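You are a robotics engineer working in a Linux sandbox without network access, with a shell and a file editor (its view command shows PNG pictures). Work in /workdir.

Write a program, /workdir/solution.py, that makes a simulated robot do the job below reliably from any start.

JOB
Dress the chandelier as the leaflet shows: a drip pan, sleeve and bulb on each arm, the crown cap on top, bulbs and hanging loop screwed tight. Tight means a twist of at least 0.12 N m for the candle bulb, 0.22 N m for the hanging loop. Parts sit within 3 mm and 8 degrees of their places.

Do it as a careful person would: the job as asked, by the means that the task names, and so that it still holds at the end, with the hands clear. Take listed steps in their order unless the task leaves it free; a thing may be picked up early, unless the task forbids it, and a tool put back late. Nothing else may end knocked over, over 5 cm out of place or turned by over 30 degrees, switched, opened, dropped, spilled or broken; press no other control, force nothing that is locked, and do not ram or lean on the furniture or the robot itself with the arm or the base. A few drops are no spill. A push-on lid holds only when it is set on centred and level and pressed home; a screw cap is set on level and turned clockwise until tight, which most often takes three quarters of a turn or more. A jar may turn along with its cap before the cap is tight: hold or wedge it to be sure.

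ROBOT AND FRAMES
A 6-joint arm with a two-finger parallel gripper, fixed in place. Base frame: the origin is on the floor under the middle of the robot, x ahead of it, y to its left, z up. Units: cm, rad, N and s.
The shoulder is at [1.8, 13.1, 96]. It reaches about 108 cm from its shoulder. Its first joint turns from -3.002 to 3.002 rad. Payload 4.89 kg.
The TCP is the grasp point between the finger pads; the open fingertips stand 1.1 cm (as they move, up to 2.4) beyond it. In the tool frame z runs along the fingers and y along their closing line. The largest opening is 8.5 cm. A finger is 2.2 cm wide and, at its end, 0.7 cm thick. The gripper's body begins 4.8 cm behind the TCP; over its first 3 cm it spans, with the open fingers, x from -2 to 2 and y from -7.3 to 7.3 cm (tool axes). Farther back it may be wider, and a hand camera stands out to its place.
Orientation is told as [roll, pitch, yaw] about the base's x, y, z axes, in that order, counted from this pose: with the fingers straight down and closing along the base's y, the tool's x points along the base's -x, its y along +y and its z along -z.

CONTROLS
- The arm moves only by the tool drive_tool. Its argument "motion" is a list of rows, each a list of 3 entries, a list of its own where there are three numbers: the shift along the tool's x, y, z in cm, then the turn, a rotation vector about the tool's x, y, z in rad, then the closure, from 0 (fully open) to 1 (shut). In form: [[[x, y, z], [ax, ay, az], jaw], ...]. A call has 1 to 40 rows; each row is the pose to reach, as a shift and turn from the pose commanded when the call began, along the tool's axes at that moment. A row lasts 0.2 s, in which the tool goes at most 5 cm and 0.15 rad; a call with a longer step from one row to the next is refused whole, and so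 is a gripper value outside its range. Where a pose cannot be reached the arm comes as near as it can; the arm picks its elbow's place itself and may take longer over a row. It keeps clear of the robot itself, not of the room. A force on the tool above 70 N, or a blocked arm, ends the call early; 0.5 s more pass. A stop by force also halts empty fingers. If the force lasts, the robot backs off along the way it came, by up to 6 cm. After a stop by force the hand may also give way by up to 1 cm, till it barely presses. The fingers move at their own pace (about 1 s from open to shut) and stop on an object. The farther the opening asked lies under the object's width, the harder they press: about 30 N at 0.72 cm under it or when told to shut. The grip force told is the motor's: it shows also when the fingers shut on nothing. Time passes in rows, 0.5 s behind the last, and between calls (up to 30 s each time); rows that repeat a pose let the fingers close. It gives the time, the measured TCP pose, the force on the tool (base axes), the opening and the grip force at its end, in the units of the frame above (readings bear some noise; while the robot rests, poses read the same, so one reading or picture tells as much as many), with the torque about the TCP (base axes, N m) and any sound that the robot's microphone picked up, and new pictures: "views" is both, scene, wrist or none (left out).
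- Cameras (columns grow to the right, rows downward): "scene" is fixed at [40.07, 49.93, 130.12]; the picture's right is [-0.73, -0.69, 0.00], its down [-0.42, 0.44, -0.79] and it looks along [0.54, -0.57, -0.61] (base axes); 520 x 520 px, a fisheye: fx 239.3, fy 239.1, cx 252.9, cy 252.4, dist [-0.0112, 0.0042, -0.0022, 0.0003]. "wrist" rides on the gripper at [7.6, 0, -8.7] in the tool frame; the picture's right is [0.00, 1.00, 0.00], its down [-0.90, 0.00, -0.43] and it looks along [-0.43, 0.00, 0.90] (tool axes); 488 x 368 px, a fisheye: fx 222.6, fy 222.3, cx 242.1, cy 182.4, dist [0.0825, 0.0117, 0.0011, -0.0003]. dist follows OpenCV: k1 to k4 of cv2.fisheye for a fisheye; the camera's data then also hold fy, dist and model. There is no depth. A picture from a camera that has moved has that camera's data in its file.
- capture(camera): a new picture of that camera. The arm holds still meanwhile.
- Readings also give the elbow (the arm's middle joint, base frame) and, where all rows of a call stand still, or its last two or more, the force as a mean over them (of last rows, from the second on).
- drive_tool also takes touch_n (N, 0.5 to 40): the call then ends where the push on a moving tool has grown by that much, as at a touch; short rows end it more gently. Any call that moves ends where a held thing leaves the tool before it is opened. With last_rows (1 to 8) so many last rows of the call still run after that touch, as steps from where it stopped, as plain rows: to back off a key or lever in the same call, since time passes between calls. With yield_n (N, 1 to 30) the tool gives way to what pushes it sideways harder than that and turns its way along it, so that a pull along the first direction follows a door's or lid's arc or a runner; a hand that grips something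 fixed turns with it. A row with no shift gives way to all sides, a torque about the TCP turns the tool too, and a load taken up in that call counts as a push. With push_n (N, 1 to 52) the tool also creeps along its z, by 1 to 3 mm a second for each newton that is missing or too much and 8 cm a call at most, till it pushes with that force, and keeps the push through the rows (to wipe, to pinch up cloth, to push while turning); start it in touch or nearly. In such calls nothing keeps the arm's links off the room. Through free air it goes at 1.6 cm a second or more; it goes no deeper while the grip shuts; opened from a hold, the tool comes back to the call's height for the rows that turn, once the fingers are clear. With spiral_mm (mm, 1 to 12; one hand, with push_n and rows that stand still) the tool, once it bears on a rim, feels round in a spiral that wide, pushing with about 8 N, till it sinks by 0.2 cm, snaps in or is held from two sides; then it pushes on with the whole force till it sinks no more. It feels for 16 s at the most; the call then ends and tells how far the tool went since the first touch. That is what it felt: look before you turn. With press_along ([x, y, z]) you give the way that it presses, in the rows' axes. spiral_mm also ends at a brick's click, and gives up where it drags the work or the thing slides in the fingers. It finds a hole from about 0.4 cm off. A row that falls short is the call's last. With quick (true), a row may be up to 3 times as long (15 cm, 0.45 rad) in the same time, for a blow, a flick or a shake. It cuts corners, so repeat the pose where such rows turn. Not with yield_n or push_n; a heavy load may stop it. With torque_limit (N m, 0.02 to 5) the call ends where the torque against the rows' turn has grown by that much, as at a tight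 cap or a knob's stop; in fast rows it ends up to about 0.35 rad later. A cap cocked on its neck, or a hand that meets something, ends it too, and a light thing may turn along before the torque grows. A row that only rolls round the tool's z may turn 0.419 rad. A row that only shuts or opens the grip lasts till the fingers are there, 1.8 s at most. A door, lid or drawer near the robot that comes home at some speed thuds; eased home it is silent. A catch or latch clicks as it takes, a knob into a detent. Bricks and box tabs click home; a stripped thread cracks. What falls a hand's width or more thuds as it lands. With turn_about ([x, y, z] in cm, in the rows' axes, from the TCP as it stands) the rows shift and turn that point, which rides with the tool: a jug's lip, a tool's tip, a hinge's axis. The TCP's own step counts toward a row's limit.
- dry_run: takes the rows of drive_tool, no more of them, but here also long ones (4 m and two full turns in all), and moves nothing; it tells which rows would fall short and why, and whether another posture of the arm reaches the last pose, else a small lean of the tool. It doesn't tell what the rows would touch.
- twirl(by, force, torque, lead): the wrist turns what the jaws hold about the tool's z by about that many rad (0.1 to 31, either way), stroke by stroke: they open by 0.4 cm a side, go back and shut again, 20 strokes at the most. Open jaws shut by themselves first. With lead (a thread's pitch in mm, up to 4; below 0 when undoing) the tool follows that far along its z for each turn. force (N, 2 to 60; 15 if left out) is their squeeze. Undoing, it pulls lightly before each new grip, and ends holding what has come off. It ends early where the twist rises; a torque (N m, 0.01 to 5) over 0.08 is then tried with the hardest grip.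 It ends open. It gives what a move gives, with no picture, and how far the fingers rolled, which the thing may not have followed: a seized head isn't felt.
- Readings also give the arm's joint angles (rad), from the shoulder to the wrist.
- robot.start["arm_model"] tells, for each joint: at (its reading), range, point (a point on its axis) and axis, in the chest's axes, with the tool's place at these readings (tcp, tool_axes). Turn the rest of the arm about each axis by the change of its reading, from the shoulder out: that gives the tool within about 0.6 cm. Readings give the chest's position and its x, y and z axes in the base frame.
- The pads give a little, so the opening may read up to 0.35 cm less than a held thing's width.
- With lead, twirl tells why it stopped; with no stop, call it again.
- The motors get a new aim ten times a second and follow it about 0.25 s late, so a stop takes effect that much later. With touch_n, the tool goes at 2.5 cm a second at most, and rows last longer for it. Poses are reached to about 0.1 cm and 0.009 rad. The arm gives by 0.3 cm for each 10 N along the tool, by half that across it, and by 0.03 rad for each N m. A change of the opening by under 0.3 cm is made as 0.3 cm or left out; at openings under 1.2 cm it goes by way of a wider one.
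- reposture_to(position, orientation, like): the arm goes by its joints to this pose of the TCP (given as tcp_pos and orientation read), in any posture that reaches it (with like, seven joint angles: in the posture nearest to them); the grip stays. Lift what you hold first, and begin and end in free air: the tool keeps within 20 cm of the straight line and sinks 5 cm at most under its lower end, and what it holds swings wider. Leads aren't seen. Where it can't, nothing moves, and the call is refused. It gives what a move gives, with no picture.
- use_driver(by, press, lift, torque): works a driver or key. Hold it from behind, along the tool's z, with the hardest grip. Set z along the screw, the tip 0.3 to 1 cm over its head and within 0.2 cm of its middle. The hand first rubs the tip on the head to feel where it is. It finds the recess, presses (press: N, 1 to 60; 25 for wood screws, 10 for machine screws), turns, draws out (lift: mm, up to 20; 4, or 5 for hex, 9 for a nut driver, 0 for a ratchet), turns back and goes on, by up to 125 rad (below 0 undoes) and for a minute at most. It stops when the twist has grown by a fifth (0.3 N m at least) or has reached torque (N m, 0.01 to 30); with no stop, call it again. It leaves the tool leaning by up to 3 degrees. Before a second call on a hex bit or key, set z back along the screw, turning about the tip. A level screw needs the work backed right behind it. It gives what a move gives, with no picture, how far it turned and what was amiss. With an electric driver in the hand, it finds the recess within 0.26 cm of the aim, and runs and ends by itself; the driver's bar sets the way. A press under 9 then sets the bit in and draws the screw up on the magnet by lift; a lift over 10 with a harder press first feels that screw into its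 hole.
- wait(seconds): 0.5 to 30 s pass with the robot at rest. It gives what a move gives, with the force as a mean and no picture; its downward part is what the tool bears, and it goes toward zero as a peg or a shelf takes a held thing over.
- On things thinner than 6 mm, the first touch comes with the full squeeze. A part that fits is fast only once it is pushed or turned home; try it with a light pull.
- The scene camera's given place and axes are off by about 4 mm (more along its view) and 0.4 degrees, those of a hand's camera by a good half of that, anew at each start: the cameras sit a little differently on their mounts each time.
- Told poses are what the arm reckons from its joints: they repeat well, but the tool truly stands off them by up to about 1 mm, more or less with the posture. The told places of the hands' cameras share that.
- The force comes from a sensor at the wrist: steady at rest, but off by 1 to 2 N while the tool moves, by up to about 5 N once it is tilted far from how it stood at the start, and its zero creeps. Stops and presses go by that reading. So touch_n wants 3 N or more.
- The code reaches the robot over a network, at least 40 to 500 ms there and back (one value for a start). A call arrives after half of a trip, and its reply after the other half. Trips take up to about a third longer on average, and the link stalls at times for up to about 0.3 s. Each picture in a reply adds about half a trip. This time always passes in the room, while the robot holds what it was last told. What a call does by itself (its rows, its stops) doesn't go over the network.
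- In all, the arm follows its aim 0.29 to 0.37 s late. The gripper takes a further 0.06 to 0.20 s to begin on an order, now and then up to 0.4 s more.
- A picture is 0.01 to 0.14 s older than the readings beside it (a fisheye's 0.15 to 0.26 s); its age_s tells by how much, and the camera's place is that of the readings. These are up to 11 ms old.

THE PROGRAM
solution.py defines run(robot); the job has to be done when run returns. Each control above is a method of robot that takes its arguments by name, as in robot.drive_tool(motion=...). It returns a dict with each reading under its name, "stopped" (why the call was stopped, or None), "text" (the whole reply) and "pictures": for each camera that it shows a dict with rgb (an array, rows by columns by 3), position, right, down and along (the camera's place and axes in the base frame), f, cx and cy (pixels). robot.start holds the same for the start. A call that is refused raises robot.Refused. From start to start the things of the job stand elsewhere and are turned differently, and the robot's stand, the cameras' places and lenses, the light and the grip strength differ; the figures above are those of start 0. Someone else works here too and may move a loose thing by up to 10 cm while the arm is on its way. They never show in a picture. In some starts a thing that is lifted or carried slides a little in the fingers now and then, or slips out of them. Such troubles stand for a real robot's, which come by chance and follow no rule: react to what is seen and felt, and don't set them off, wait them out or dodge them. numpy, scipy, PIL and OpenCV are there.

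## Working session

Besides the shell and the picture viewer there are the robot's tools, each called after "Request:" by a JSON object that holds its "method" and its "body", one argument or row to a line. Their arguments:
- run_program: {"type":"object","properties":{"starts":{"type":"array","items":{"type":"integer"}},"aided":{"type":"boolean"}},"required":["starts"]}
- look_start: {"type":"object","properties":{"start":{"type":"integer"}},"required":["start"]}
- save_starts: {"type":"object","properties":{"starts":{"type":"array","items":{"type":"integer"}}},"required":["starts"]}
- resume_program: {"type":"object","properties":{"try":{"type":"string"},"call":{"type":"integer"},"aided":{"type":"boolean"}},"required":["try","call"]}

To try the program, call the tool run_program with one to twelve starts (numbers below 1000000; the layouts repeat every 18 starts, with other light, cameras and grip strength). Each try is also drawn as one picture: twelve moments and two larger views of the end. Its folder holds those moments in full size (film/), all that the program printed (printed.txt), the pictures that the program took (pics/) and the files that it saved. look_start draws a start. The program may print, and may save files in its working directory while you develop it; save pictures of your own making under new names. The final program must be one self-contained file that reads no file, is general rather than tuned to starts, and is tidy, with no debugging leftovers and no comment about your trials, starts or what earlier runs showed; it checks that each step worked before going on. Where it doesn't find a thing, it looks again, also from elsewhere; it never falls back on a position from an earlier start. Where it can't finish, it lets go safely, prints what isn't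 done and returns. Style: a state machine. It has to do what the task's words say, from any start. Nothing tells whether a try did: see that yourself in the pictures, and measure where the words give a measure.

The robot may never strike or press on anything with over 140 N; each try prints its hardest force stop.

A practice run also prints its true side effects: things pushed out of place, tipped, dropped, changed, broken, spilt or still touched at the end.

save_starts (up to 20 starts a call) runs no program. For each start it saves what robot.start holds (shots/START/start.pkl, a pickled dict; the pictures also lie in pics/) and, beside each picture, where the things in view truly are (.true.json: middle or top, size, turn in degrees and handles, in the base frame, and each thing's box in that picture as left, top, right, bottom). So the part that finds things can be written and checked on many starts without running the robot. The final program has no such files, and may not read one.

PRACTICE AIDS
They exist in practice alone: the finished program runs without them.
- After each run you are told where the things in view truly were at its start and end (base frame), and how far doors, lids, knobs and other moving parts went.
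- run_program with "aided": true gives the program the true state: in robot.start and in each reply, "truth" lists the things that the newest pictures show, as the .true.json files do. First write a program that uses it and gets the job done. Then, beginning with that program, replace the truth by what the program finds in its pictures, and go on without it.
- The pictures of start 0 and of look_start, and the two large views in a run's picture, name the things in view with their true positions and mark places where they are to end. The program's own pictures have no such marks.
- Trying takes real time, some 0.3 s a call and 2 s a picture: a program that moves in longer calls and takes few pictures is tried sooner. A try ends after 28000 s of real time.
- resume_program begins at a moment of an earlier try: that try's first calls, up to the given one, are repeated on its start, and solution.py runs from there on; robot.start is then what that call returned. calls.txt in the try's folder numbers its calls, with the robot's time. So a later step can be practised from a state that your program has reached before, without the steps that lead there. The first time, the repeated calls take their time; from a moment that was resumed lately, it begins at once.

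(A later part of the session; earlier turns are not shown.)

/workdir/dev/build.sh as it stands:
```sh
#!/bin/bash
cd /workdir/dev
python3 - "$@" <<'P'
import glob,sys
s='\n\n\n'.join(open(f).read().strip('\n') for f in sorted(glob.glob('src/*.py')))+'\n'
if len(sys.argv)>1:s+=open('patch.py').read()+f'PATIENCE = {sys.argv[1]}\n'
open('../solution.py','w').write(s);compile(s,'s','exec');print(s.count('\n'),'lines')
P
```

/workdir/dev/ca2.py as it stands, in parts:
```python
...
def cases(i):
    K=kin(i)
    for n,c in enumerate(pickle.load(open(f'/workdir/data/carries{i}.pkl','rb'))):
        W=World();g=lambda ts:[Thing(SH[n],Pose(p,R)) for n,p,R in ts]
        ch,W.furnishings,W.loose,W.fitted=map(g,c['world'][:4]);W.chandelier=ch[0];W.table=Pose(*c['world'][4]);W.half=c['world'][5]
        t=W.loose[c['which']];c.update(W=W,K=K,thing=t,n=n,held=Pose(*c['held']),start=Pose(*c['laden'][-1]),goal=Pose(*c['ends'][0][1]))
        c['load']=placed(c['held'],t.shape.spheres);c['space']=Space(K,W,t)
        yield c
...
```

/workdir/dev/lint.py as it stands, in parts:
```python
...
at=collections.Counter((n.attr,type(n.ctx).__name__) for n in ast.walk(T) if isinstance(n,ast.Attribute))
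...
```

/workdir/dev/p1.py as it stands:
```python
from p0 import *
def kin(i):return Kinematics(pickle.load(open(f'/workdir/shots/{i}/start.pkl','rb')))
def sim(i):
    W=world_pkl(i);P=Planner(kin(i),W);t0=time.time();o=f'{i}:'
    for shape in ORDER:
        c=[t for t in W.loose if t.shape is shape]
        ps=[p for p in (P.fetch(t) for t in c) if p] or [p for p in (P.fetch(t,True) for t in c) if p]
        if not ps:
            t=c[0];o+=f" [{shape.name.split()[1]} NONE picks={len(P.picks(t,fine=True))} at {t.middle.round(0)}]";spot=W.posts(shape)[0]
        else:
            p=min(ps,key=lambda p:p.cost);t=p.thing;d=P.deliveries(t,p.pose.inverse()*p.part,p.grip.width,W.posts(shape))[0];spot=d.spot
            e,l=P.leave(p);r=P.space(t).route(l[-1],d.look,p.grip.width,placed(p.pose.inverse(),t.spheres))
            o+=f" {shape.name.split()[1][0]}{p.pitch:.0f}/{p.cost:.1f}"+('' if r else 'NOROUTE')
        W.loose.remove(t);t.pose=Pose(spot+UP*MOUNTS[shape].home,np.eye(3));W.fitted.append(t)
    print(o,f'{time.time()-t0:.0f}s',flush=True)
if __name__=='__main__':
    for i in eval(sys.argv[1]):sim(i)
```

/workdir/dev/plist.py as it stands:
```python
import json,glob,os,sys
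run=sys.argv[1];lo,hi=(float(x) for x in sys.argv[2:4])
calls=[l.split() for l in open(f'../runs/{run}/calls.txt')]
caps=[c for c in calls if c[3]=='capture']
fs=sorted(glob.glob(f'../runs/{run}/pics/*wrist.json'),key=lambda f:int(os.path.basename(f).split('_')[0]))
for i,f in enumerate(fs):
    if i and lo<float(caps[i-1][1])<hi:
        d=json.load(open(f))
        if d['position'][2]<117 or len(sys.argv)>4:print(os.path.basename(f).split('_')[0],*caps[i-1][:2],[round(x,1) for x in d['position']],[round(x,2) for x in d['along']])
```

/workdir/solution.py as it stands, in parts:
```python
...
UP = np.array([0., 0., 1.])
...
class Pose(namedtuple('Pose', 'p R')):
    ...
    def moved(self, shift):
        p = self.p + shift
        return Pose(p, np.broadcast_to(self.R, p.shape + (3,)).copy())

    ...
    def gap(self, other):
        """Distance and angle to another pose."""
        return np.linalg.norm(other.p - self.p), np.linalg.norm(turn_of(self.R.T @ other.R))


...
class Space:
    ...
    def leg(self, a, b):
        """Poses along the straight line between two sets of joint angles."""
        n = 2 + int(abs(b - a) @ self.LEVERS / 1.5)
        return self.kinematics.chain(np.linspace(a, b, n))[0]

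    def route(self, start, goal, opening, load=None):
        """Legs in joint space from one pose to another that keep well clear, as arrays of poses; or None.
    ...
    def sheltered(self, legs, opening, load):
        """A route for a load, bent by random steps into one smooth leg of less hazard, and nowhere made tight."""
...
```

```bash
cd /workdir/dev; cat > ca13.py <<'E'
from ca2 import *
for c in list(cases(3))[:3]:
    for d in (0,.01,.3,1,3):
        a=c['goal'].moved(UP*d);legs=c['space'].route(a,c['goal'],c['width'],c['load']);leg=c['space'].sheltered(legs,c['width'],c['load'])
        print(d,len(leg.p),np.round(leg.at(-1).gap(c['goal']),4),np.round(leg.at(0).gap(a),4),end=' | ')
    print()
E
python3 -W error ca13.py; ./build.sh; python3 lint.py; cp ../solution.py solution_057.py; md5sum ../solution.py; diff solution_055.py solution_057.py
```

```text
0 2 [0. 0.] [0. 0.] | 0.01 2 [0. 0.] [0. 0.] | 0.3 2 [0. 0.] [0. 0.] | 1 3 [0. 0.] [0. 0.] | 3 6 [0. 0.] [0. 0.] | 
0 2 [0. 0.] [0. 0.] | 0.01 2 [0. 0.] [0. 0.] | 0.3 2 [0. 0.] [0. 0.] | 1 3 [0. 0.] [0. 0.] | 3 6 [0. 0.] [0. 0.] | 
0 2 [0. 0.] [0. 0.] | 0.01 2 [0. 0.] [0. 0.] | 0.3 2 [0. 0.] [0. 0.] | 1 3 [0. 0.] [0. 0.] | 3 7 [0. 0.] [0. 0.] | 
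1922 lines
undefined set()
long []
efddfd6fa6d1a6f68b02fd002a77a94a  ../solution.py
119a120
>     REACH = 110.                    # about how far from the first axis a part on the table can be taken
882a884
>     LEVERS = np.array([90, 90, 60, 30, 30, 12])     # the most that a rad of each joint moves anything
1005c1007
<         n = 2 + int(abs(b - a) @ (90, 90, 60, 30, 30, 12) / 1.5)
---
>         n = 2 + int(abs(b - a) @ self.LEVERS / 1.5)
1055a1058,1092
>     def hazard(self, ways, load):
>         """How much a load risks on ways given as rows of joint angles, should it slip.
> 
>         It travels best just over the heads of the standing parts, far from the table's edges and the end of reach."""
>         poses = self.kinematics.chain(ways.reshape(-1, 6))[0]
>         middles = poses.p + poses.R @ load[:, :3].mean(0)
>         fall = poses.p[:, 2] + (poses.R[:, 2] @ load[:, :3].T - load[:, 3]).min(1) - TABLE
>         inset = np.minimum((self.world.half - abs(self.world.table.inverse().apply(middles)[:, :2])).min(1),
>                            Kinematics.REACH - np.linalg.norm((middles - self.kinematics.origin)[:, :2], axis=1))
>         harm = ((1 + abs(fall - 9) / 6) * (1 + 6 * np.exp(-inset / 10))).reshape(len(ways), -1)
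>         strides = np.diff(np.dstack([middles.reshape(len(ways), -1, 3), .3 * ways * self.LEVERS]), axis=1)
>         return ((harm[:, 1:] + harm[:, :-1]) * np.linalg.norm(strides, axis=2)).sum(1)
> 
>     def sheltered(self, legs, opening, load):
>         """A route for a load, bent by random steps into one smooth leg of less hazard, and nowhere made tight."""
>         chance, q = self.world.chance, np.vstack([self.kinematics.solve(leg)[0] for leg in legs])
> 
>         def room(angles):
>             return self.clearance(self.kinematics.chain(angles)[0], opening, load)
>         places, need = np.arange(len(q)), np.minimum(room(q), self.ROOMY) - .05
>         freedom, some = np.minimum(np.minimum(places, places[::-1]) / 6, 1), np.append(places[:-1:3], -1)
>         for size in np.geomspace(6, 1, 80):
>             middles, span = chance.choice(places, 60), chance.integers(2, 16)
>             bumps = np.exp(-((places - middles[:, None]) / (2 + len(q) * chance.uniform(.06, .4, (60, 1)))) ** 2)
>             spans = np.minimum(np.minimum(places, places[::-1]), span)
>             smooth = np.array([q[i - n:i + n + 1].mean(0) for i, n in zip(places, spans)])
>             pulls = chance.normal(0, size, (60, 1, 6)) / self.LEVERS + chance.random((60, 1, 1)) * (smooth - q)
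>             bent = q + (bumps * freedom)[..., None] * pulls
>             gain = self.hazard(q[None, some], load) - self.hazard(bent[:, some], load)
>             fair = (gain > 0) & ((abs(np.diff(bent, axis=1)) @ self.LEVERS).max(1) < 2.2)
>             fair[fair] = room(bent[fair, middles[fair]]) >= need[middles[fair]] if fair.any() else False
>             best = bent[fair][np.argsort(-gain[fair])[:4]]
>             q = next((way for way in best if all((room(way[::n]) >= need[::n]).all() for n in (4, 1))), q)
>         return self.kinematics.chain(q)[0]
> 
1484a1522,1523
>         if legs and self.held:
>             legs = [space.sheltered(legs, width, load)]
1594c1633,1634
<         raise Mishap(f'no {shape.name} is within reach')
---
>         self.setbacks += 0 if due else self.PATIENCE // 8
>         raise Mishap(f'no {shape.name} is ' + ('within reach' if due else 'in sight'))
Exception ignored in: <_io.FileIO name='/workdir/dev/src/10_head.py' mode='rb' closefd=True>
Traceback (most recent call last):
  File "/workdir/dev/lib.py", line 3, in <module>
    for f in sorted(glob.glob('/workdir/dev/src/*.py')):exec(compile(open(f).read(),f,'exec'))
ResourceWarning: unclosed file <_io.TextIOWrapper name='/workdir/dev/src/10_head.py' mode='r' encoding='UTF-8'>
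Exception ignored in: <_io.FileIO name='/workdir/dev/src/20_hand.py' mode='rb' closefd=True>
Traceback (most recent call last):
  File "/workdir/dev/lib.py", line 3, in <module>
    for f in sorted(glob.glob('/workdir/dev/src/*.py')):exec(compile(open(f).read(),f,'exec'))
ResourceWarning: unclosed file <_io.TextIOWrapper name='/workdir/dev/src/20_hand.py' mode='r' encoding='UTF-8'>
Exception ignored in: <_io.FileIO name='/workdir/dev/src/30_shapes.py' mode='rb' closefd=True>
Traceback (most recent call last):
  File "/workdir/dev/lib.py", line 3, in <module>
    for f in sorted(glob.glob('/workdir/dev/src/*.py')):exec(compile(open(f).read(),f,'exec'))
ResourceWarning: unclosed file <_io.TextIOWrapper name='/workdir/dev/src/30_shapes.py' mode='r' encoding='UTF-8'>
Exception ignored in: <_io.FileIO name='/workdir/dev/src/40_view.py' mode='rb' closefd=True>
Traceback (most recent call last):
  File "/workdir/dev/lib.py", line 3, in <module>
    for f in sorted(glob.glob('/workdir/dev/src/*.py')):exec(compile(open(f).read(),f,'exec'))
ResourceWarning: unclosed file <_io.TextIOWrapper name='/workdir/dev/src/40_view.py' mode='r' encoding='UTF-8'>
Exception ignored in: <_io.FileIO name='/workdir/dev/src/50_world.py' mode='rb' closefd=True>
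Traceback (most recent call last):
  File "/workdir/dev/lib.py", line 3, in <module>
    for f in sorted(glob.glob('/workdir/dev/src/*.py')):exec(compile(open(f).read(),f,'exec'))
ResourceWarning: unclosed file <_io.TextIOWrapper name='/workdir/dev/src/50_world.py' mode='r' encoding='UTF-8'>
Exception ignored in: <_io.FileIO name='/workdir/dev/src/55_plan.py' mode='rb' closefd=True>
Traceback (most recent call last):
  File "/workdir/dev/lib.py", line 3, in <module>
    for f in sorted(glob.glob('/workdir/dev/src/*.py')):exec(compile(open(f).read(),f,'exec'))
ResourceWarning: unclosed file <_io.TextIOWrapper name='/workdir/dev/src/55_plan.py' mode='r' encoding='UTF-8'>
Exception ignored in: <_io.FileIO name='/workdir/dev/src/60_arm.py' mode='rb' closefd=True>
Traceback (most recent call last):
  File "/workdir/dev/lib.py", line 3, in <module>
    for f in sorted(glob.glob('/workdir/dev/src/*.py')):exec(compile(open(f).read(),f,'exec'))
ResourceWarning: unclosed file <_io.TextIOWrapper name='/workdir/dev/src/60_arm.py' mode='r' encoding='UTF-8'>
Exception ignored in: <_io.FileIO name='/workdir/dev/src/70_job.py' mode='rb' closefd=True>
Traceback (most recent call last):
  File "/workdir/dev/lib.py", line 3, in <module>
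    for f in sorted(glob.glob('/workdir/dev/src/*.py')):exec(compile(open(f).read(),f,'exec'))
ResourceWarning: unclosed file <_io.TextIOWrapper name='/workdir/dev/src/70_job.py' mode='r' encoding='UTF-8'>
Exception ignored in: <_io.FileIO name='/workdir/shots/3/start.pkl' mode='rb' closefd=True>
Traceback (most recent call last):
  File "/workdir/dev/p1.py", line 2, in kin
    def kin(i):return Kinematics(pickle.load(open(f'/workdir/shots/{i}/start.pkl','rb')))
ResourceWarning: unclosed file <_io.BufferedReader name='/workdir/shots/3/start.pkl'>
Exception ignored in: <_io.FileIO name='/workdir/data/carries3.pkl' mode='rb' closefd=True>
Traceback (most recent call last):
  File "/workdir/dev/ca2.py", line 4, in cases
    for n,c in enumerate(pickle.load(open(f'/workdir/data/carries{i}.pkl','rb'))):
ResourceWarning: unclosed file <_io.BufferedReader name='/workdir/data/carries3.pkl'>
```

Request:
{"method": "run_program", "body": {
  "starts": [171,172,178,179,180,181,182,186,192,230],
  "aided": false
}}

```text
start 171: the program ran to its end; ended at 2484 s after 744 calls; force stops 0; side effects: none; picture: runs/057_start171/film.png
truly, at the start (base frame, cm): drip pan middle [22.6, 61.4, 74.8], turned 40.0 degrees; candle sleeve middle [21.3, 48.3, 77.5], turned 66.0 degrees; drip pan middle [10.9, 70.1, 74.8], turned 176.0 degrees; candle sleeve middle [15.1, 75.6, 77.5], turned -38.0 degrees; drip pan middle [33.5, 73.0, 74.8], turned -145.0 degrees; candle sleeve middle [42.4, 55.2, 77.5], turned -9.0 degrees; drip pan middle [71.3, 15.5, 74.8], turned 0.0 degrees; candle sleeve middle [36.7, 53.4, 77.5], turned -26.0 degrees; crown cap middle [45.0, 38.0, 74.7], turned -50.0 degrees; candle bulb middle [86.5, 34.7, 75.7], turned 98.0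 degrees; candle bulb middle [65.6, 6.9, 75.7], turned -109.0 degrees; candle bulb middle [50.5, 27.2, 75.7], turned 54.0 degrees; candle bulb middle [62.9, 58.0, 75.7], turned -171.0 degrees; hanging loop middle [75.4, 54.1, 75.0], turned 25.0 degrees
truly, at the end (base frame, cm): drip pan middle [54.1, 61.0, 83.6], turned 41.0 degrees; candle sleeve middle [54.0, 33.0, 86.7], turned -125.0 degrees; drip pan middle [54.1, 33.0, 83.6], turned 169.0 degrees; candle sleeve middle [68.1, 47.1, 86.7], turned 132.0 degrees; drip pan middle [40.1, 47.0, 83.6], turned -135.0 degrees; candle sleeve middle [54.2, 61.0, 86.7], turned 167.0 degrees; drip pan middle [68.1, 47.0, 83.6], turned 4.0 degrees; candle sleeve middle [40.1, 47.0, 86.7], turned 146.0 degrees; crown cap middle [54.1, 47.0, 98.0], turned 124.0 degrees; candle bulb middle [68.1, 47.0, 93.7], turned -114.0 degrees; candle bulb middle [40.1, 47.0, 93.7], turned 95.0 degrees; candle bulb middle [54.1, 33.0, 93.7], turned -128.0 degrees; candle bulb middle [54.1, 61.0, 93.7], turned 116.0 degrees; hanging loop middle [54.1, 47.0, 101.7], turned 127.0 degrees

start 172: the program ran to its end; ended at 2427 s after 709 calls; force stops 0; side effects: none; picture: runs/057_start172/film.png
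truly, at the start (base frame, cm): drip pan middle [49.1, -9.9, 74.8], turned 44.0 degrees; candle sleeve middle [71.1, -8.4, 77.5], turned 159.0 degrees; drip pan middle [69.5, 1.0, 74.8], turned 41.0 degrees; candle sleeve middle [52.2, -17.0, 75.1], turned -84.0 degrees; drip pan middle [74.4, -15.7, 74.8], turned -92.0 degrees; candle sleeve middle [63.4, -6.6, 75.1], turned -44.0 degrees; drip pan middle [12.2, -50.6, 74.8], turned -149.0 degrees; candle sleeve middle [59.8, -1.1, 77.5], turned -158.0 degrees; crown cap middle [51.2, -69.0, 74.7], turned -55.0 degrees; candle bulb middle [30.8, -27.0, 75.7], turned -167.0 degrees; candle bulb middle [38.3, -22.0, 75.7], turned -122.0 degrees; candle bulb middle [27.7, -72.0, 75.7], turned 138.0 degrees; candle bulb middle [22.7, -67.3, 75.7], turned -140.0 degrees; hanging loop middle [44.1, -48.9, 75.0], turned -82.0 degrees; peg board middle [62.5, -23.9, 75.3], turned -158.0 degrees
truly, at the end (base frame, cm): 
approach: the candle bulb is no longer where it was

start 178: the program ran to its end; ended at 2386 s after 676 calls; force stops 0; side effects: none; picture: runs/057_start178/film.png
truly, at the start (base frame, cm): drip pan middle [80.9, -5.5, 74.8], turned 150.0 degrees; candle sleeve middle [75.8, -26.3, 77.5], turned 107.0 degrees; drip pan middle [93.1, -1.9, 74.8], turned 19.0 degrees; candle sleeve middle [49.8, -30.1, 77.5], turned 59.0 degrees; drip pan middle [64.2, -24.3, 74.8], turned 128.0 degrees; candle sleeve middle [51.2, -22.6, 77.5], turned 104.0 degrees; drip pan middle [52.8, -50.7, 74.8], turned 116.0 degrees; candle sleeve middle [68.4, -29.6, 77.5], turned 77.0 degrees; crown cap middle [41.5, -67.3, 74.7], turned 166.0 degrees; candle bulb middle [29.9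, -62.3, 75.7], turned 152.0 degrees; candle bulb middle [65.2, -47.0, 75.7], turned -74.0 degrees; candle bulb middle [42.4, -38.8, 75.7], turned -75.0 degrees; candle bulb middle [68.5, -58.4, 75.7], turned 39.0 degrees; hanging loop middle [63.9, -66.2, 75.0], turned 95.0 degrees
truly, at the end (base frame, cm): drip pan middle [43.7, -36.5, 83.6], turned 153.0 degrees; candle sleeve middle [57.6, -50.4, 86.7], turned -67.0 degrees; drip pan middle [57.6, -50.5, 83.6], turned 20.0 degrees; candle sleeve middle [43.6, -36.3, 86.7], turned -130.0 degrees; drip pan middle [71.6, -36.5, 83.6], turned 123.0 degrees; candle sleeve middle [71.6, -36.5, 86.7], turned -58.0 degrees; drip pan middle [57.6, -22.4, 83.6], turned 114.0 degrees; candle sleeve middle [57.6, -22.4, 86.7], turned -83.0 degrees; crown cap middle [57.7, -36.5, 98.0], turned -24.0 degrees; candle bulb middle [43.6, -36.4, 93.7], turned -106.0 degrees; candle bulb middle [57.6, -50.4, 93.7], turned 7.0 degrees; candle bulb middle [71.6, -36.4, 93.7], turned 84.0 degrees; candle bulb middle [57.6, -22.4, 93.7], turned 106.0 degrees; hanging loop middle [57.6, -36.4, 101.7], turned 50.0 degrees

start 179: the program ran to its end; ended at 2780 s after 762 calls; force stops 0; side effects: none; picture: runs/057_start179/film.png
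truly, at the start (base frame, cm): drip pan middle [70.2, -19.3, 74.8], turned 149.0 degrees; candle sleeve middle [48.8, -16.6, 77.5], turned -32.0 degrees; drip pan middle [80.7, -25.9, 74.8], turned -13.0 degrees; candle sleeve middle [36.1, -29.7, 77.5], turned 79.0 degrees; drip pan middle [58.7, -35.4, 74.8], turned -109.0 degrees; candle sleeve middle [48.6, -55.1, 77.5], turned -94.0 degrees; drip pan middle [13.9, -52.3, 74.8], turned 142.0 degrees; candle sleeve middle [65.2, -5.1, 77.5], turned 154.0 degrees; crown cap middle [31.7, -66.5, 74.7], turned -9.0 degrees; candle bulb middle [23.0, -76.7, 75.7], turned -61.0 degrees; candle bulb middle [39.5, -30.8, 75.7], turned -62.0 degrees; candle bulb middle [28.1, -37.7, 75.7], turned -118.0 degrees; candle bulb middle [47.2, -61.7, 75.7], turned 143.0 degrees; hanging loop middle [10.6, -60.3, 75.0], turned 105.0 degrees
truly, at the end (base frame, cm): drip pan middle [36.6, -43.6, 83.6], turned 148.0 degrees; candle sleeve middle [50.5, -29.6, 86.7], turned 138.0 degrees; drip pan middle [64.5, -43.5, 83.6], turned -1.0 degrees; candle sleeve middle [50.5, -57.5, 86.7], turned -117.0 degrees; drip pan middle [50.6, -29.5, 83.6], turned -115.0 degrees; candle sleeve middle [36.5, -43.4, 86.7], turned -60.0 degrees; drip pan middle [50.5, -57.5, 83.6], turned 139.0 degrees; candle sleeve middle [64.5, -43.5, 86.7], turned -42.0 degrees; crown cap middle [50.5, -43.6, 98.0], turned 160.0 degrees; candle bulb middle [50.6, -29.5, 93.7], turned 109.0 degrees; candle bulb middle [36.5, -43.5, 93.7], turned 36.0 degrees; candle bulb middle [64.5, -43.5, 93.7], turned 81.0 degrees; candle bulb middle [50.5, -57.5, 93.7], turned 124.0 degrees; hanging loop middle [50.5, -43.5, 101.7], turned 68.0 degrees
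approach: the fingers touched something on the way to the candle bulb
approach: the fingers touched something on the way to the candle bulb

start 180: the program ran to its end; ended at 2455 s after 698 calls; force stops 0; side effects: none; picture: runs/057_start180/film.png
truly, at the start (base frame, cm): drip pan middle [74.1, 38.3, 74.8], turned 22.0 degrees; candle sleeve middle [65.7, 52.6, 77.5], turned 155.0 degrees; drip pan middle [61.1, 44.2, 74.8], turned 63.0 degrees; candle sleeve middle [64.7, 33.7, 77.5], turned 41.0 degrees; drip pan middle [72.0, 17.9, 74.8], turned -120.0 degrees; candle sleeve middle [59.8, 7.2, 77.5], turned 122.0 degrees; drip pan middle [50.2, 2.8, 74.8], turned -33.0 degrees; candle sleeve middle [79.3, 46.2, 77.5], turned 66.0 degrees; crown cap middle [57.8, -41.5, 74.7], turned -30.0 degrees; candle bulb middle [82.3, -11.0, 75.7], turned 140.0 degrees; candle bulb middle [51.7, -18.1, 75.7], turned 154.0 degrees; candle bulb middle [77.1, -8.8, 75.7], turned 31.0 degrees; candle bulb middle [87.5, 2.5, 75.7], turned 97.0 degrees; hanging loop middle [73.4, -39.2, 75.0], turned -5.0 degrees
truly, at the end (base frame, cm): drip pan middle [81.3, 14.9, 83.6], turned 44.0 degrees; candle sleeve middle [61.6, -5.0, 86.7], turned 1.0 degrees; drip pan middle [61.5, -4.9, 83.6], turned 68.0 degrees; candle sleeve middle [81.4, -4.8, 86.7], turned -149.0 degrees; drip pan middle [61.6, 14.9, 83.6], turned -116.0 degrees; candle sleeve middle [61.6, 15.0, 86.7], turned -37.0 degrees; drip pan middle [81.4, -4.9, 83.6], turned -29.0 degrees; candle sleeve middle [81.3, 14.9, 86.7], turned -130.0 degrees; crown cap middle [71.5, 5.1, 98.0], turned 141.0 degrees; candle bulb middle [61.6, 14.9, 93.7], turned 90.0 degrees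; candle bulb middle [81.4, -4.9, 93.7], turned 100.0 degrees; candle bulb middle [81.4, 14.9, 93.7], turned -109.0 degrees; candle bulb middle [61.6, -4.9, 93.7], turned -128.0 degrees; hanging loop middle [71.5, 5.0, 101.7], turned 68.0 degrees

start 181: the program ran to its end; ended at 2650 s after 805 calls; force stops 0; side effects: none; picture: runs/057_start181/film.png
truly, at the start (base frame, cm): drip pan middle [89.8, -12.5, 74.8], turned -174.0 degrees; candle sleeve middle [88.2, -4.1, 77.5], turned -40.0 degrees; drip pan middle [63.7, -14.8, 74.8], turned -127.0 degrees; candle sleeve middle [64.4, -0.5, 77.5], turned -115.0 degrees; drip pan middle [78.8, 1.1, 74.8], turned -28.0 degrees; candle sleeve middle [66.3, -22.7, 77.5], turned -162.0 degrees; drip pan middle [39.2, -58.2, 74.8], turned 102.0 degrees; candle sleeve middle [50.2, -18.1, 77.5], turned 10.0 degrees; crown cap middle [58.9, -70.2, 74.7], turned -17.0 degrees; candle bulb middle [52.8, -24.8, 75.7], turned 120.0 degrees; candle bulb middle [66.2, -43.4, 75.7], turned -1.0 degrees; candle bulb middle [43.8, -66.3, 75.7], turned -160.0 degrees; candle bulb middle [23.0, -45.2, 75.7], turned 162.0 degrees; hanging loop middle [49.5, -40.1, 75.0], turned 146.0 degrees
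truly, at the end (base frame, cm): drip pan middle [61.2, -18.9, 83.6], turned -172.0 degrees; candle sleeve middle [75.2, -32.9, 86.7], turned 130.0 degrees; drip pan middle [47.1, -32.9, 83.6], turned 44.0 degrees; candle sleeve middle [61.2, -46.9, 86.7], turned 87.0 degrees; drip pan middle [61.1, -47.0, 83.6], turned -31.0 degrees; candle sleeve middle [61.2, -18.8, 86.7], turned 9.0 degrees; drip pan middle [75.1, -32.9, 83.6], turned 103.0 degrees; candle sleeve middle [47.1, -32.9, 86.7], turned 179.0 degrees; crown cap middle [61.1, -32.9, 98.0], turned 163.0 degrees; candle bulb middle [47.2, -32.9, 93.7], turned 95.0 degrees; candle bulb middle [75.2, -32.9, 93.7], turned -99.0 degrees; candle bulb middle [61.2, -18.9, 93.7], turned 23.0 degrees; candle bulb middle [61.2, -46.9, 93.7], turned 156.0 degrees; hanging loop middle [61.2, -32.9, 101.7], turned -106.0 degrees
grip: stopped in row 7: the held thing left the tool; the commanded pose is now the measured one
grip: stopped in row 13: the held thing left the tool; the commanded pose is now the measured one

start 182: the program ran to its end; ended at 2542 s after 700 calls; force stops 0; side effects: none; picture: runs/057_start182/film.png
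truly, at the start (base frame, cm): drip pan middle [79.5, 15.4, 74.8], turned -10.0 degrees; candle sleeve middle [69.4, -5.3, 77.5], turned -115.0 degrees; drip pan middle [71.9, -14.0, 74.8], turned -77.0 degrees; candle sleeve middle [85.1, -19.7, 77.5], turned 162.0 degrees; drip pan middle [95.8, 4.2, 74.8], turned -98.0 degrees; candle sleeve middle [93.3, 12.1, 77.5], turned 30.0 degrees; drip pan middle [23.0, -33.8, 74.8], turned 136.0 degrees; candle sleeve middle [58.3, -7.3, 77.5], turned -37.0 degrees; crown cap middle [36.0, -44.2, 74.7], turned 5.0 degrees; candle bulb middle [57.6, -32.0, 75.7], turned -32.0 degrees; candle bulb middle [75.0, -27.7, 75.7], turned 37.0 degrees; candle bulb middle [28.5, -40.1, 75.7], turned -86.0 degrees; candle bulb middle [66.7, -29.2, 75.7], turned 144.0 degrees; hanging loop middle [52.7, -57.5, 75.0], turned -22.0 degrees
truly, at the end (base frame, cm): drip pan middle [61.1, -32.8, 83.6], turned -8.0 degrees; candle sleeve middle [47.2, -18.8, 86.7], turned 53.0 degrees; drip pan middle [75.2, -18.7, 83.6], turned -74.0 degrees; candle sleeve middle [61.1, -4.8, 86.7], turned -28.0 degrees; drip pan middle [47.1, -18.8, 83.6], turned -97.0 degrees; candle sleeve middle [75.1, -18.8, 86.7], turned -139.0 degrees; drip pan middle [61.1, -4.7, 83.6], turned 131.0 degrees; candle sleeve middle [61.2, -32.7, 86.7], turned 133.0 degrees; crown cap middle [61.2, -18.7, 98.0], turned 175.0 degrees; candle bulb middle [75.2, -18.8, 93.7], turned -86.0 degrees; candle bulb middle [47.2, -18.7, 93.7], turned 75.0 degrees; candle bulb middle [61.2, -32.8, 93.7], turned -84.0 degrees; candle bulb middle [61.2, -4.8, 93.7], turned 124.0 degrees; hanging loop middle [61.2, -18.8, 101.7], turned 45.0 degrees

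start 186: the program ran to its end; ended at 2434 s after 691 calls; force stops 0; side effects: none; picture: runs/057_start186/film.png
truly, at the start (base frame, cm): drip pan middle [85.2, -21.0, 74.8], turned 108.0 degrees; candle sleeve middle [75.0, -37.1, 77.5], turned -13.0 degrees; drip pan middle [97.9, -24.0, 74.8], turned 130.0 degrees; candle sleeve middle [81.7, -29.4, 77.5], turned 49.0 degrees; drip pan middle [57.0, -39.6, 74.8], turned -92.0 degrees; candle sleeve middle [86.2, -32.5, 77.5], turned 37.0 degrees; drip pan middle [39.2, -70.4, 74.8], turned 20.0 degrees; candle sleeve middle [80.3, -8.9, 77.5], turned -105.0 degrees; crown cap middle [59.4, -58.4, 74.7], turned -132.0 degrees; candle bulb middle [34.9, -60.4, 75.7], turned -158.0 degrees; candle bulb middle [45.0, -75.9, 75.7], turned -167.0 degrees; candle bulb middle [44.2, -41.2, 75.7], turned 128.0 degrees; candle bulb middle [51.7, -83.1, 75.7], turned -122.0 degrees; hanging loop middle [69.6, -62.5, 75.0], turned -91.0 degrees
truly, at the end (base frame, cm): drip pan middle [50.7, -50.6, 83.6], turned 112.0 degrees; candle sleeve middle [78.8, -50.5, 86.7], turned -4.0 degrees; drip pan middle [64.7, -64.6, 83.6], turned 130.0 degrees; candle sleeve middle [64.6, -64.5, 86.7], turned -49.0 degrees; drip pan middle [64.7, -36.6, 83.6], turned -80.0 degrees; candle sleeve middle [64.6, -36.6, 86.7], turned -151.0 degrees; drip pan middle [78.7, -50.6, 83.6], turned 103.0 degrees; candle sleeve middle [50.6, -50.6, 86.7], turned 106.0 degrees; crown cap middle [64.7, -50.6, 98.0], turned 67.0 degrees; candle bulb middle [50.7, -50.6, 93.7], turned -104.0 degrees; candle bulb middle [64.7, -36.6, 93.7], turned 118.0 degrees; candle bulb middle [78.7, -50.6, 93.7], turned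 126.0 degrees; candle bulb middle [64.7, -64.6, 93.7], turned 21.0 degrees; hanging loop middle [64.7, -50.6, 101.7], turned 34.0 degrees

start 192: the program ran to its end; ended at 2916 s after 727 calls; force stops 0; side effects: none; picture: runs/057_start192/film.png
truly, at the start (base frame, cm): drip pan middle [65.7, -57.1, 74.8], turned -95.0 degrees; candle sleeve middle [81.8, -54.6, 78.7], turned -72.0 degrees; drip pan middle [92.8, -35.7, 74.8], turned 94.0 degrees; candle sleeve middle [81.3, -26.0, 77.5], turned 166.0 degrees; drip pan middle [92.7, -58.1, 74.8], turned 125.0 degrees; candle sleeve middle [96.6, -27.8, 77.5], turned -137.0 degrees; drip pan middle [47.2, -44.1, 74.8], turned 8.0 degrees; candle sleeve middle [74.4, -31.5, 77.5], turned -169.0 degrees; crown cap middle [56.5, -35.8, 74.7], turned -68.0 degrees; candle bulb middle [23.5, -50.4, 75.7], turned -88.0 degrees; candle bulb middle [70.3, -43.5, 75.7], turned 76.0 degrees; candle bulb middle [39.5, -33.6, 75.7], turned -7.0 degrees; candle bulb middle [49.5, -63.3, 75.7], turned 153.0 degrees; hanging loop middle [25.0, -40.5, 75.0], turned 20.0 degrees
truly, at the end (base frame, cm): drip pan middle [50.1, -36.6, 83.6], turned -56.0 degrees; candle sleeve middle [70.0, -56.4, 86.7], turned 134.0 degrees; drip pan middle [69.9, -56.4, 83.6], turned 95.0 degrees; candle sleeve middle [50.1, -56.4, 86.7], turned 3.0 degrees; drip pan middle [50.1, -56.3, 83.6], turned -56.0 degrees; candle sleeve middle [69.9, -36.6, 86.7], turned 58.0 degrees; drip pan middle [69.9, -36.6, 83.6], turned 6.0 degrees; candle sleeve middle [50.1, -36.6, 86.7], turned 5.0 degrees; crown cap middle [60.0, -46.5, 98.0], turned 98.0 degrees; candle bulb middle [50.1, -36.6, 93.7], turned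 76.0 degrees; candle bulb middle [69.9, -36.6, 93.7], turned -106.0 degrees; candle bulb middle [69.9, -56.4, 93.7], turned 62.0 degrees; candle bulb middle [50.1, -56.4, 93.7], turned 100.0 degrees; hanging loop middle [60.0, -46.5, 101.7], turned 70.0 degrees

start 230: the program ran to its end; ended at 2965 s after 876 calls; force stops 0; side effects: none; picture: runs/057_start230/film.png
truly, at the start (base frame, cm): drip pan middle [76.5, 14.6, 74.8], turned -111.0 degrees; candle sleeve middle [78.1, 3.0, 78.7], turned -136.0 degrees; drip pan middle [90.6, 20.7, 74.8], turned 123.0 degrees; candle sleeve middle [96.0, -6.0, 77.5], turned -53.0 degrees; drip pan middle [85.0, -5.9, 74.8], turned 176.0 degrees; candle sleeve middle [92.4, -19.0, 78.3], turned -27.0 degrees; drip pan middle [68.4, -57.4, 74.8], turned -167.0 degrees; candle sleeve middle [83.0, -12.1, 77.5], turned 7.0 degrees; crown cap middle [70.0, -31.1, 74.7], turned -44.0 degrees; candle bulb middle [84.2, -36.1, 75.7], turned 79.0 degrees; candle bulb middle [94.2, -34.5, 75.7], turned -43.0 degrees; candle bulb middle [76.5, -26.1, 75.7], turned 138.0 degrees; candle bulb middle [77.7, -15.6, 75.7], turned 130.0 degrees; hanging loop middle [85.9, -54.8, 75.0], turned 78.0 degrees
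truly, at the end (base frame, cm): drip pan middle [76.6, -10.1, 83.6], turned -94.0 degrees; candle sleeve middle [96.4, -29.9, 86.7], turned -106.0 degrees; drip pan middle [76.7, -29.9, 83.6], turned 121.0 degrees; candle sleeve middle [76.6, -29.9, 86.7], turned 115.0 degrees; drip pan middle [96.5, -10.1, 83.6], turned -75.0 degrees; candle sleeve middle [96.3, -10.0, 86.7], turned 174.0 degrees; drip pan middle [96.4, -29.9, 83.6], turned -173.0 degrees; candle sleeve middle [76.5, -10.0, 86.7], turned 174.0 degrees; crown cap middle [86.5, -19.9, 98.0], turned 156.0 degrees; candle bulb middle [76.6, -10.1, 93.7], turned 67.0 degrees; candle bulb middle [96.4, -10.1, 93.7], turned 121.0 degrees; candle bulb middle [76.6, -29.9, 93.7], turned -84.0 degrees; hanging loop middle [86.5, -20.0, 101.7], turned 89.0 degrees
grip: the drip pan is no longer where it was
carry: there is no way with the drip pan
```

View /workdir/runs/057_start172/film.png

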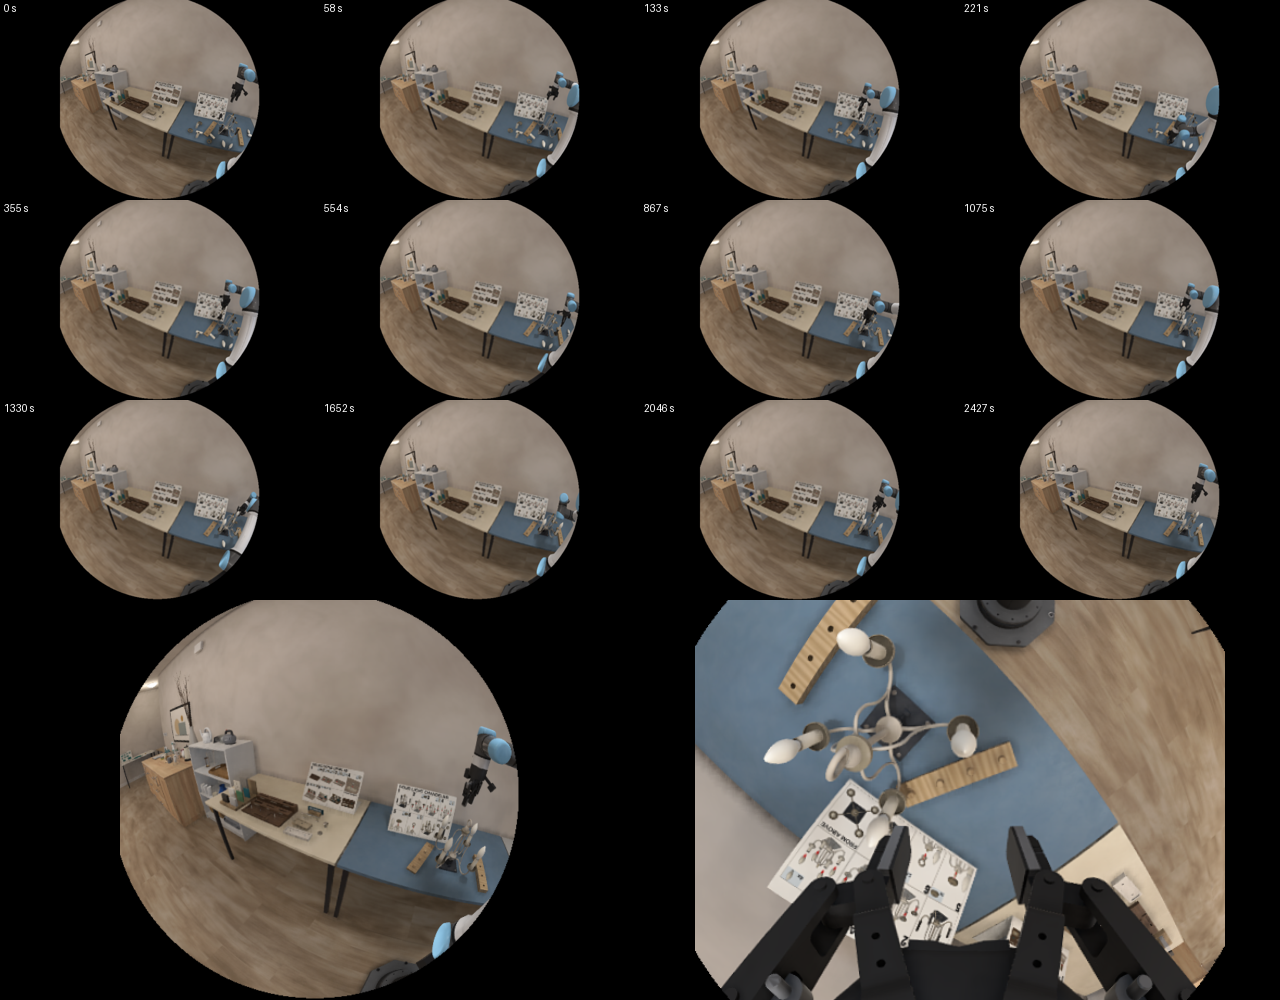

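View /workdir/runs/057_start230/film.png

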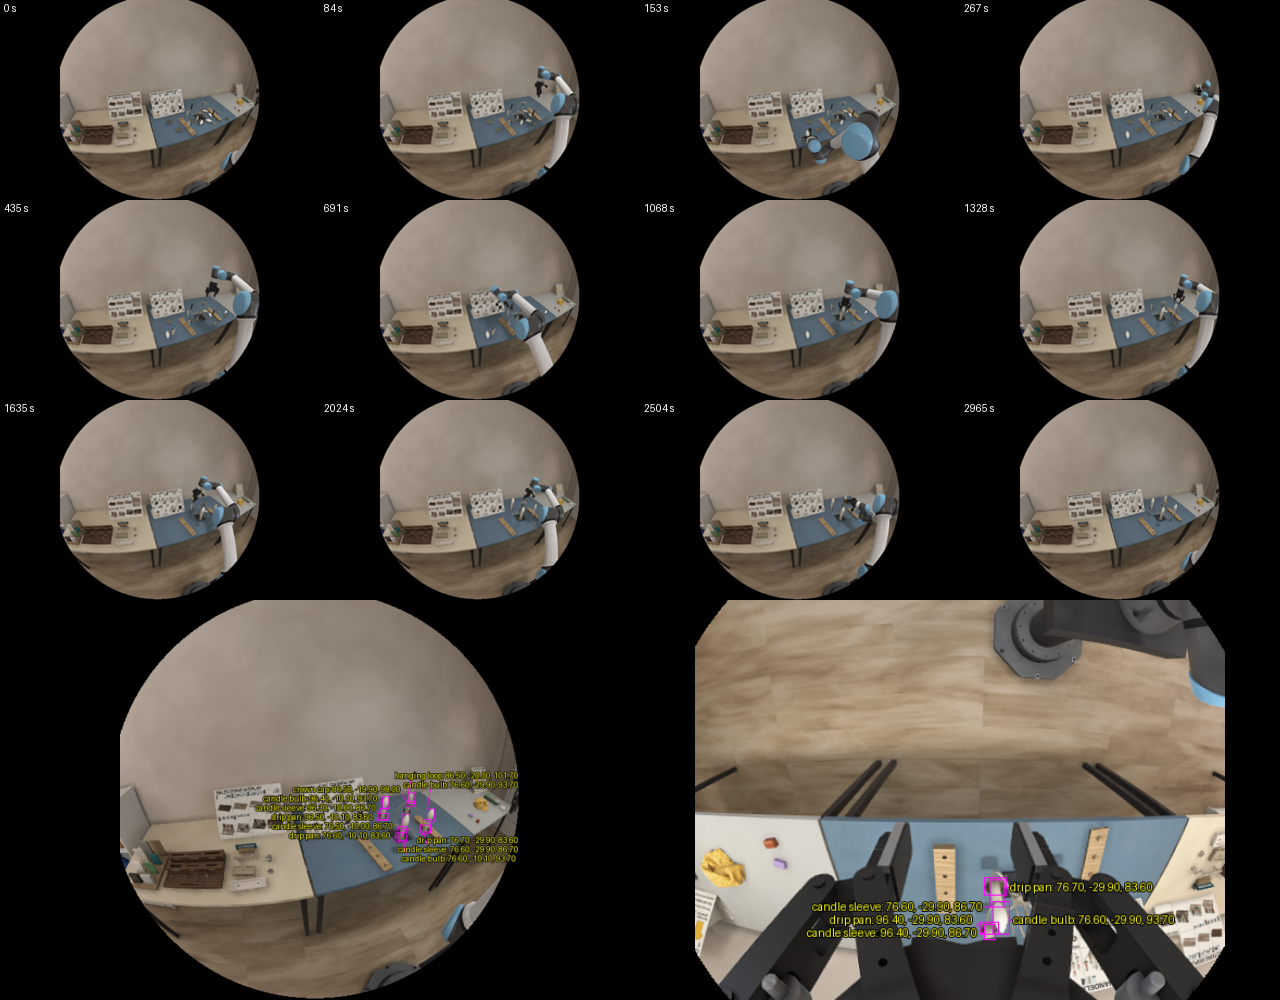

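```bash
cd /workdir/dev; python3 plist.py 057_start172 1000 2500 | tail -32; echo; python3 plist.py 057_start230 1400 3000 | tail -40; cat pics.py
```

```text
375 325 1013.3 [21.1, -68.2, 94.3] [0.06, 0.05, -1.0]
377 327 1018.4 [23.9, -66.2, 88.2] [0.06, 0.05, -1.0]
383 332 1041.4 [64.7, -45.4, 96.1] [-0.0, 1.0, -0.08]
389 338 1053.9 [64.6, -48.7, 99.9] [-0.0, 1.0, -0.07]
397 345 1079.8 [58.5, -40.8, 104.5] [0.34, 0.26, -0.9]
399 347 1084.9 [69.1, -42.3, 104.6] [-0.26, 0.34, -0.9]
453 398 1280.2 [61.9, -43.3, 109.8] [0.15, 0.41, -0.9]
457 402 1294.4 [30.8, -74.0, 95.3] [0.0, -0.25, -0.97]
459 404 1300.5 [30.8, -79.8, 88.4] [0.0, -0.25, -0.97]
464 409 1323.3 [48.9, -59.3, 98.5] [0.17, 0.95, -0.25]
471 415 1334.7 [47.6, -66.6, 98.3] [0.17, 0.95, -0.25]
477 421 1359.1 [43.5, -52.9, 104.6] [0.4, 0.15, -0.9]
479 423 1364.1 [53.1, -57.3, 104.6] [-0.15, 0.4, -0.9]
542 483 1571.9 [53.1, -57.4, 109.8] [-0.15, 0.41, -0.9]
549 490 1595.3 [43.3, -24.9, 91.8] [-0.3, 0.19, -0.94]
551 492 1599.6 [43.8, -25.3, 86.3] [-0.3, 0.19, -0.94]
558 499 1627.0 [36.5, -29.4, 91.4] [0.01, -0.94, 0.35]
564 505 1638.3 [36.4, -22.4, 91.8] [0.01, -0.94, 0.35]
574 514 1684.0 [29.2, -38.0, 104.6] [0.42, 0.1, -0.9]
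576 516 1689.1 [38.4, -43.6, 104.6] [-0.1, 0.42, -0.9]
625 563 1885.9 [31.6, -42.0, 109.8] [0.28, 0.33, -0.9]
630 568 1903.4 [48.6, -61.7, 90.7] [0.15, -0.4, -0.9]
632 570 1907.7 [48.6, -61.8, 85.1] [0.15, -0.41, -0.9]
637 575 1930.1 [51.2, -40.4, 113.7] [-0.08, 0.43, -0.9]
645 582 1944.6 [51.8, -43.9, 113.3] [-0.07, 0.43, -0.9]
650 587 1962.9 [39.9, -49.2, 94.1] [0.3, 0.05, -0.95]
652 589 1968.3 [45.4, -48.6, 88.2] [0.3, 0.05, -0.95]
658 595 1995.0 [47.5, -44.9, 101.5] [0.34, 0.94, -0.08]
665 602 2009.9 [44.6, -52.2, 101.2] [0.35, 0.93, -0.08]
672 609 2034.0 [43.8, -39.8, 113.6] [0.38, 0.2, -0.9]
674 611 2039.1 [54.0, -43.0, 113.6] [-0.2, 0.38, -0.9]
773 706 2417.1 [56.8, -40.7, 112.6] [-0.35, 0.25, -0.9]

488 434 1533.8 [75.2, -37.3, 109.8] [0.08, 0.42, -0.9]
495 440 1556.5 [70.8, 28.7, 93.8] [0.25, -0.06, -0.97]
497 442 1561.3 [73.1, 28.1, 88.5] [0.25, -0.06, -0.97]
503 448 1588.8 [93.0, -1.3, 98.3] [0.34, -0.91, -0.25]
509 454 1600.5 [90.5, 5.5, 98.2] [0.33, -0.91, -0.24]
515 460 1625.3 [87.1, -5.7, 102.1] [0.6, -0.28, -0.75]
517 462 1630.4 [92.0, -18.9, 102.1] [0.28, 0.6, -0.75]
587 529 1883.9 [84.7, -9.1, 107.1] [0.66, -0.05, -0.75]
592 534 1899.0 [87.4, -36.6, 94.6] [0.29, 0.07, -0.96]
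594 536 1905.0 [91.8, -33.6, 88.6] [0.3, 0.07, -0.95]
600 541 1925.1 [94.6, -20.4, 98.8] [0.16, -0.95, -0.25]
606 547 1936.7 [93.6, -14.7, 100.4] [0.16, -0.95, -0.25]
612 553 1957.6 [89.9, -21.9, 102.1] [0.42, -0.52, -0.75]
614 555 1961.9 [86.5, -32.1, 102.1] [0.64, 0.16, -0.75]
766 704 2315.6 [85.3, -26.0, 107.2] [0.63, -0.22, -0.75]
771 709 2332.3 [71.9, -27.3, 95.3] [-0.13, -0.23, -0.96]
773 711 2338.5 [72.8, -26.1, 86.4] [-0.14, -0.23, -0.96]
778 716 2363.2 [85.8, -21.8, 114.9] [0.05, 0.26, -0.96]
786 723 2378.5 [85.5, -24.5, 114.6] [0.05, 0.25, -0.97]
790 727 2391.5 [71.9, -51.7, 88.8] [0.66, -0.15, -0.74]
792 729 2396.0 [73.6, -52.1, 83.0] [0.66, -0.13, -0.74]
802 739 2438.1 [62.7, 16.9, 88.7] [0.67, 0.1, -0.74]
806 743 2450.2 [73.5, 18.7, 93.4] [0.05, 0.01, -1.0]
808 745 2454.8 [71.1, 18.5, 87.9] [0.05, -0.0, -1.0]
814 751 2480.4 [78.5, -21.2, 97.5] [0.95, 0.17, 0.26]
822 758 2509.3 [70.3, -22.8, 95.0] [0.95, 0.17, 0.26]
830 766 2545.1 [82.2, -26.2, 113.6] [0.24, 0.36, -0.9]
832 768 2550.2 [92.7, -24.0, 113.6] [-0.36, 0.24, -0.9]
940 873 2946.5 [86.0, -27.4, 112.7] [0.02, 0.43, -0.9]
from lib import *
import json,os
from PIL import Image
CAM=Pose(np.array([7.6,0,-8.7]),axes(unit(np.array([-.43,0,.9])),np.array([0,1.,0])))
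def numbers(run):return sorted(int(os.path.basename(f).split('_')[0]) for f in glob.glob(f'/workdir/runs/{run}/pics/*_wrist.png'))
def pic(run,n,blue=None,seat=UPRIGHT,w=8.5):
    f=f'/workdir/runs/{run}/pics/{n:03d}_wrist';p=json.load(open(f+'.json'));p['rgb']=np.array(Image.open(f+'.png').convert('RGB'))
    told=Pose(np.array(p['position'],float),axes(p['along'],np.array(p['right'],float)))
    v=View(p,blue,told*CAM.inverse(),w);v.camera=v.told*seat;v.raw=p['rgb'];v.n=n;return v
def setup(run):
    N=numbers(run)[1:];V=[];blue=None
    for n in N:
        v=pic(run,n,blue)
        if v.tool.p[2]<103:break
        V.append(v);blue=v.blue
    W=World();assert W.find_chandelier(V)
    f,seat=calibrate(W.chandelier.pose,V);W.chandelier.pose=f.pose;W.find_furnishings(V)
    for shape in ORDER[:-1]:W.fitted.append(Thing(shape,UPRIGHT.moved(W.posts(shape)[0]+UP*MOUNTS[shape].home)))
    return W,seat,blue
```

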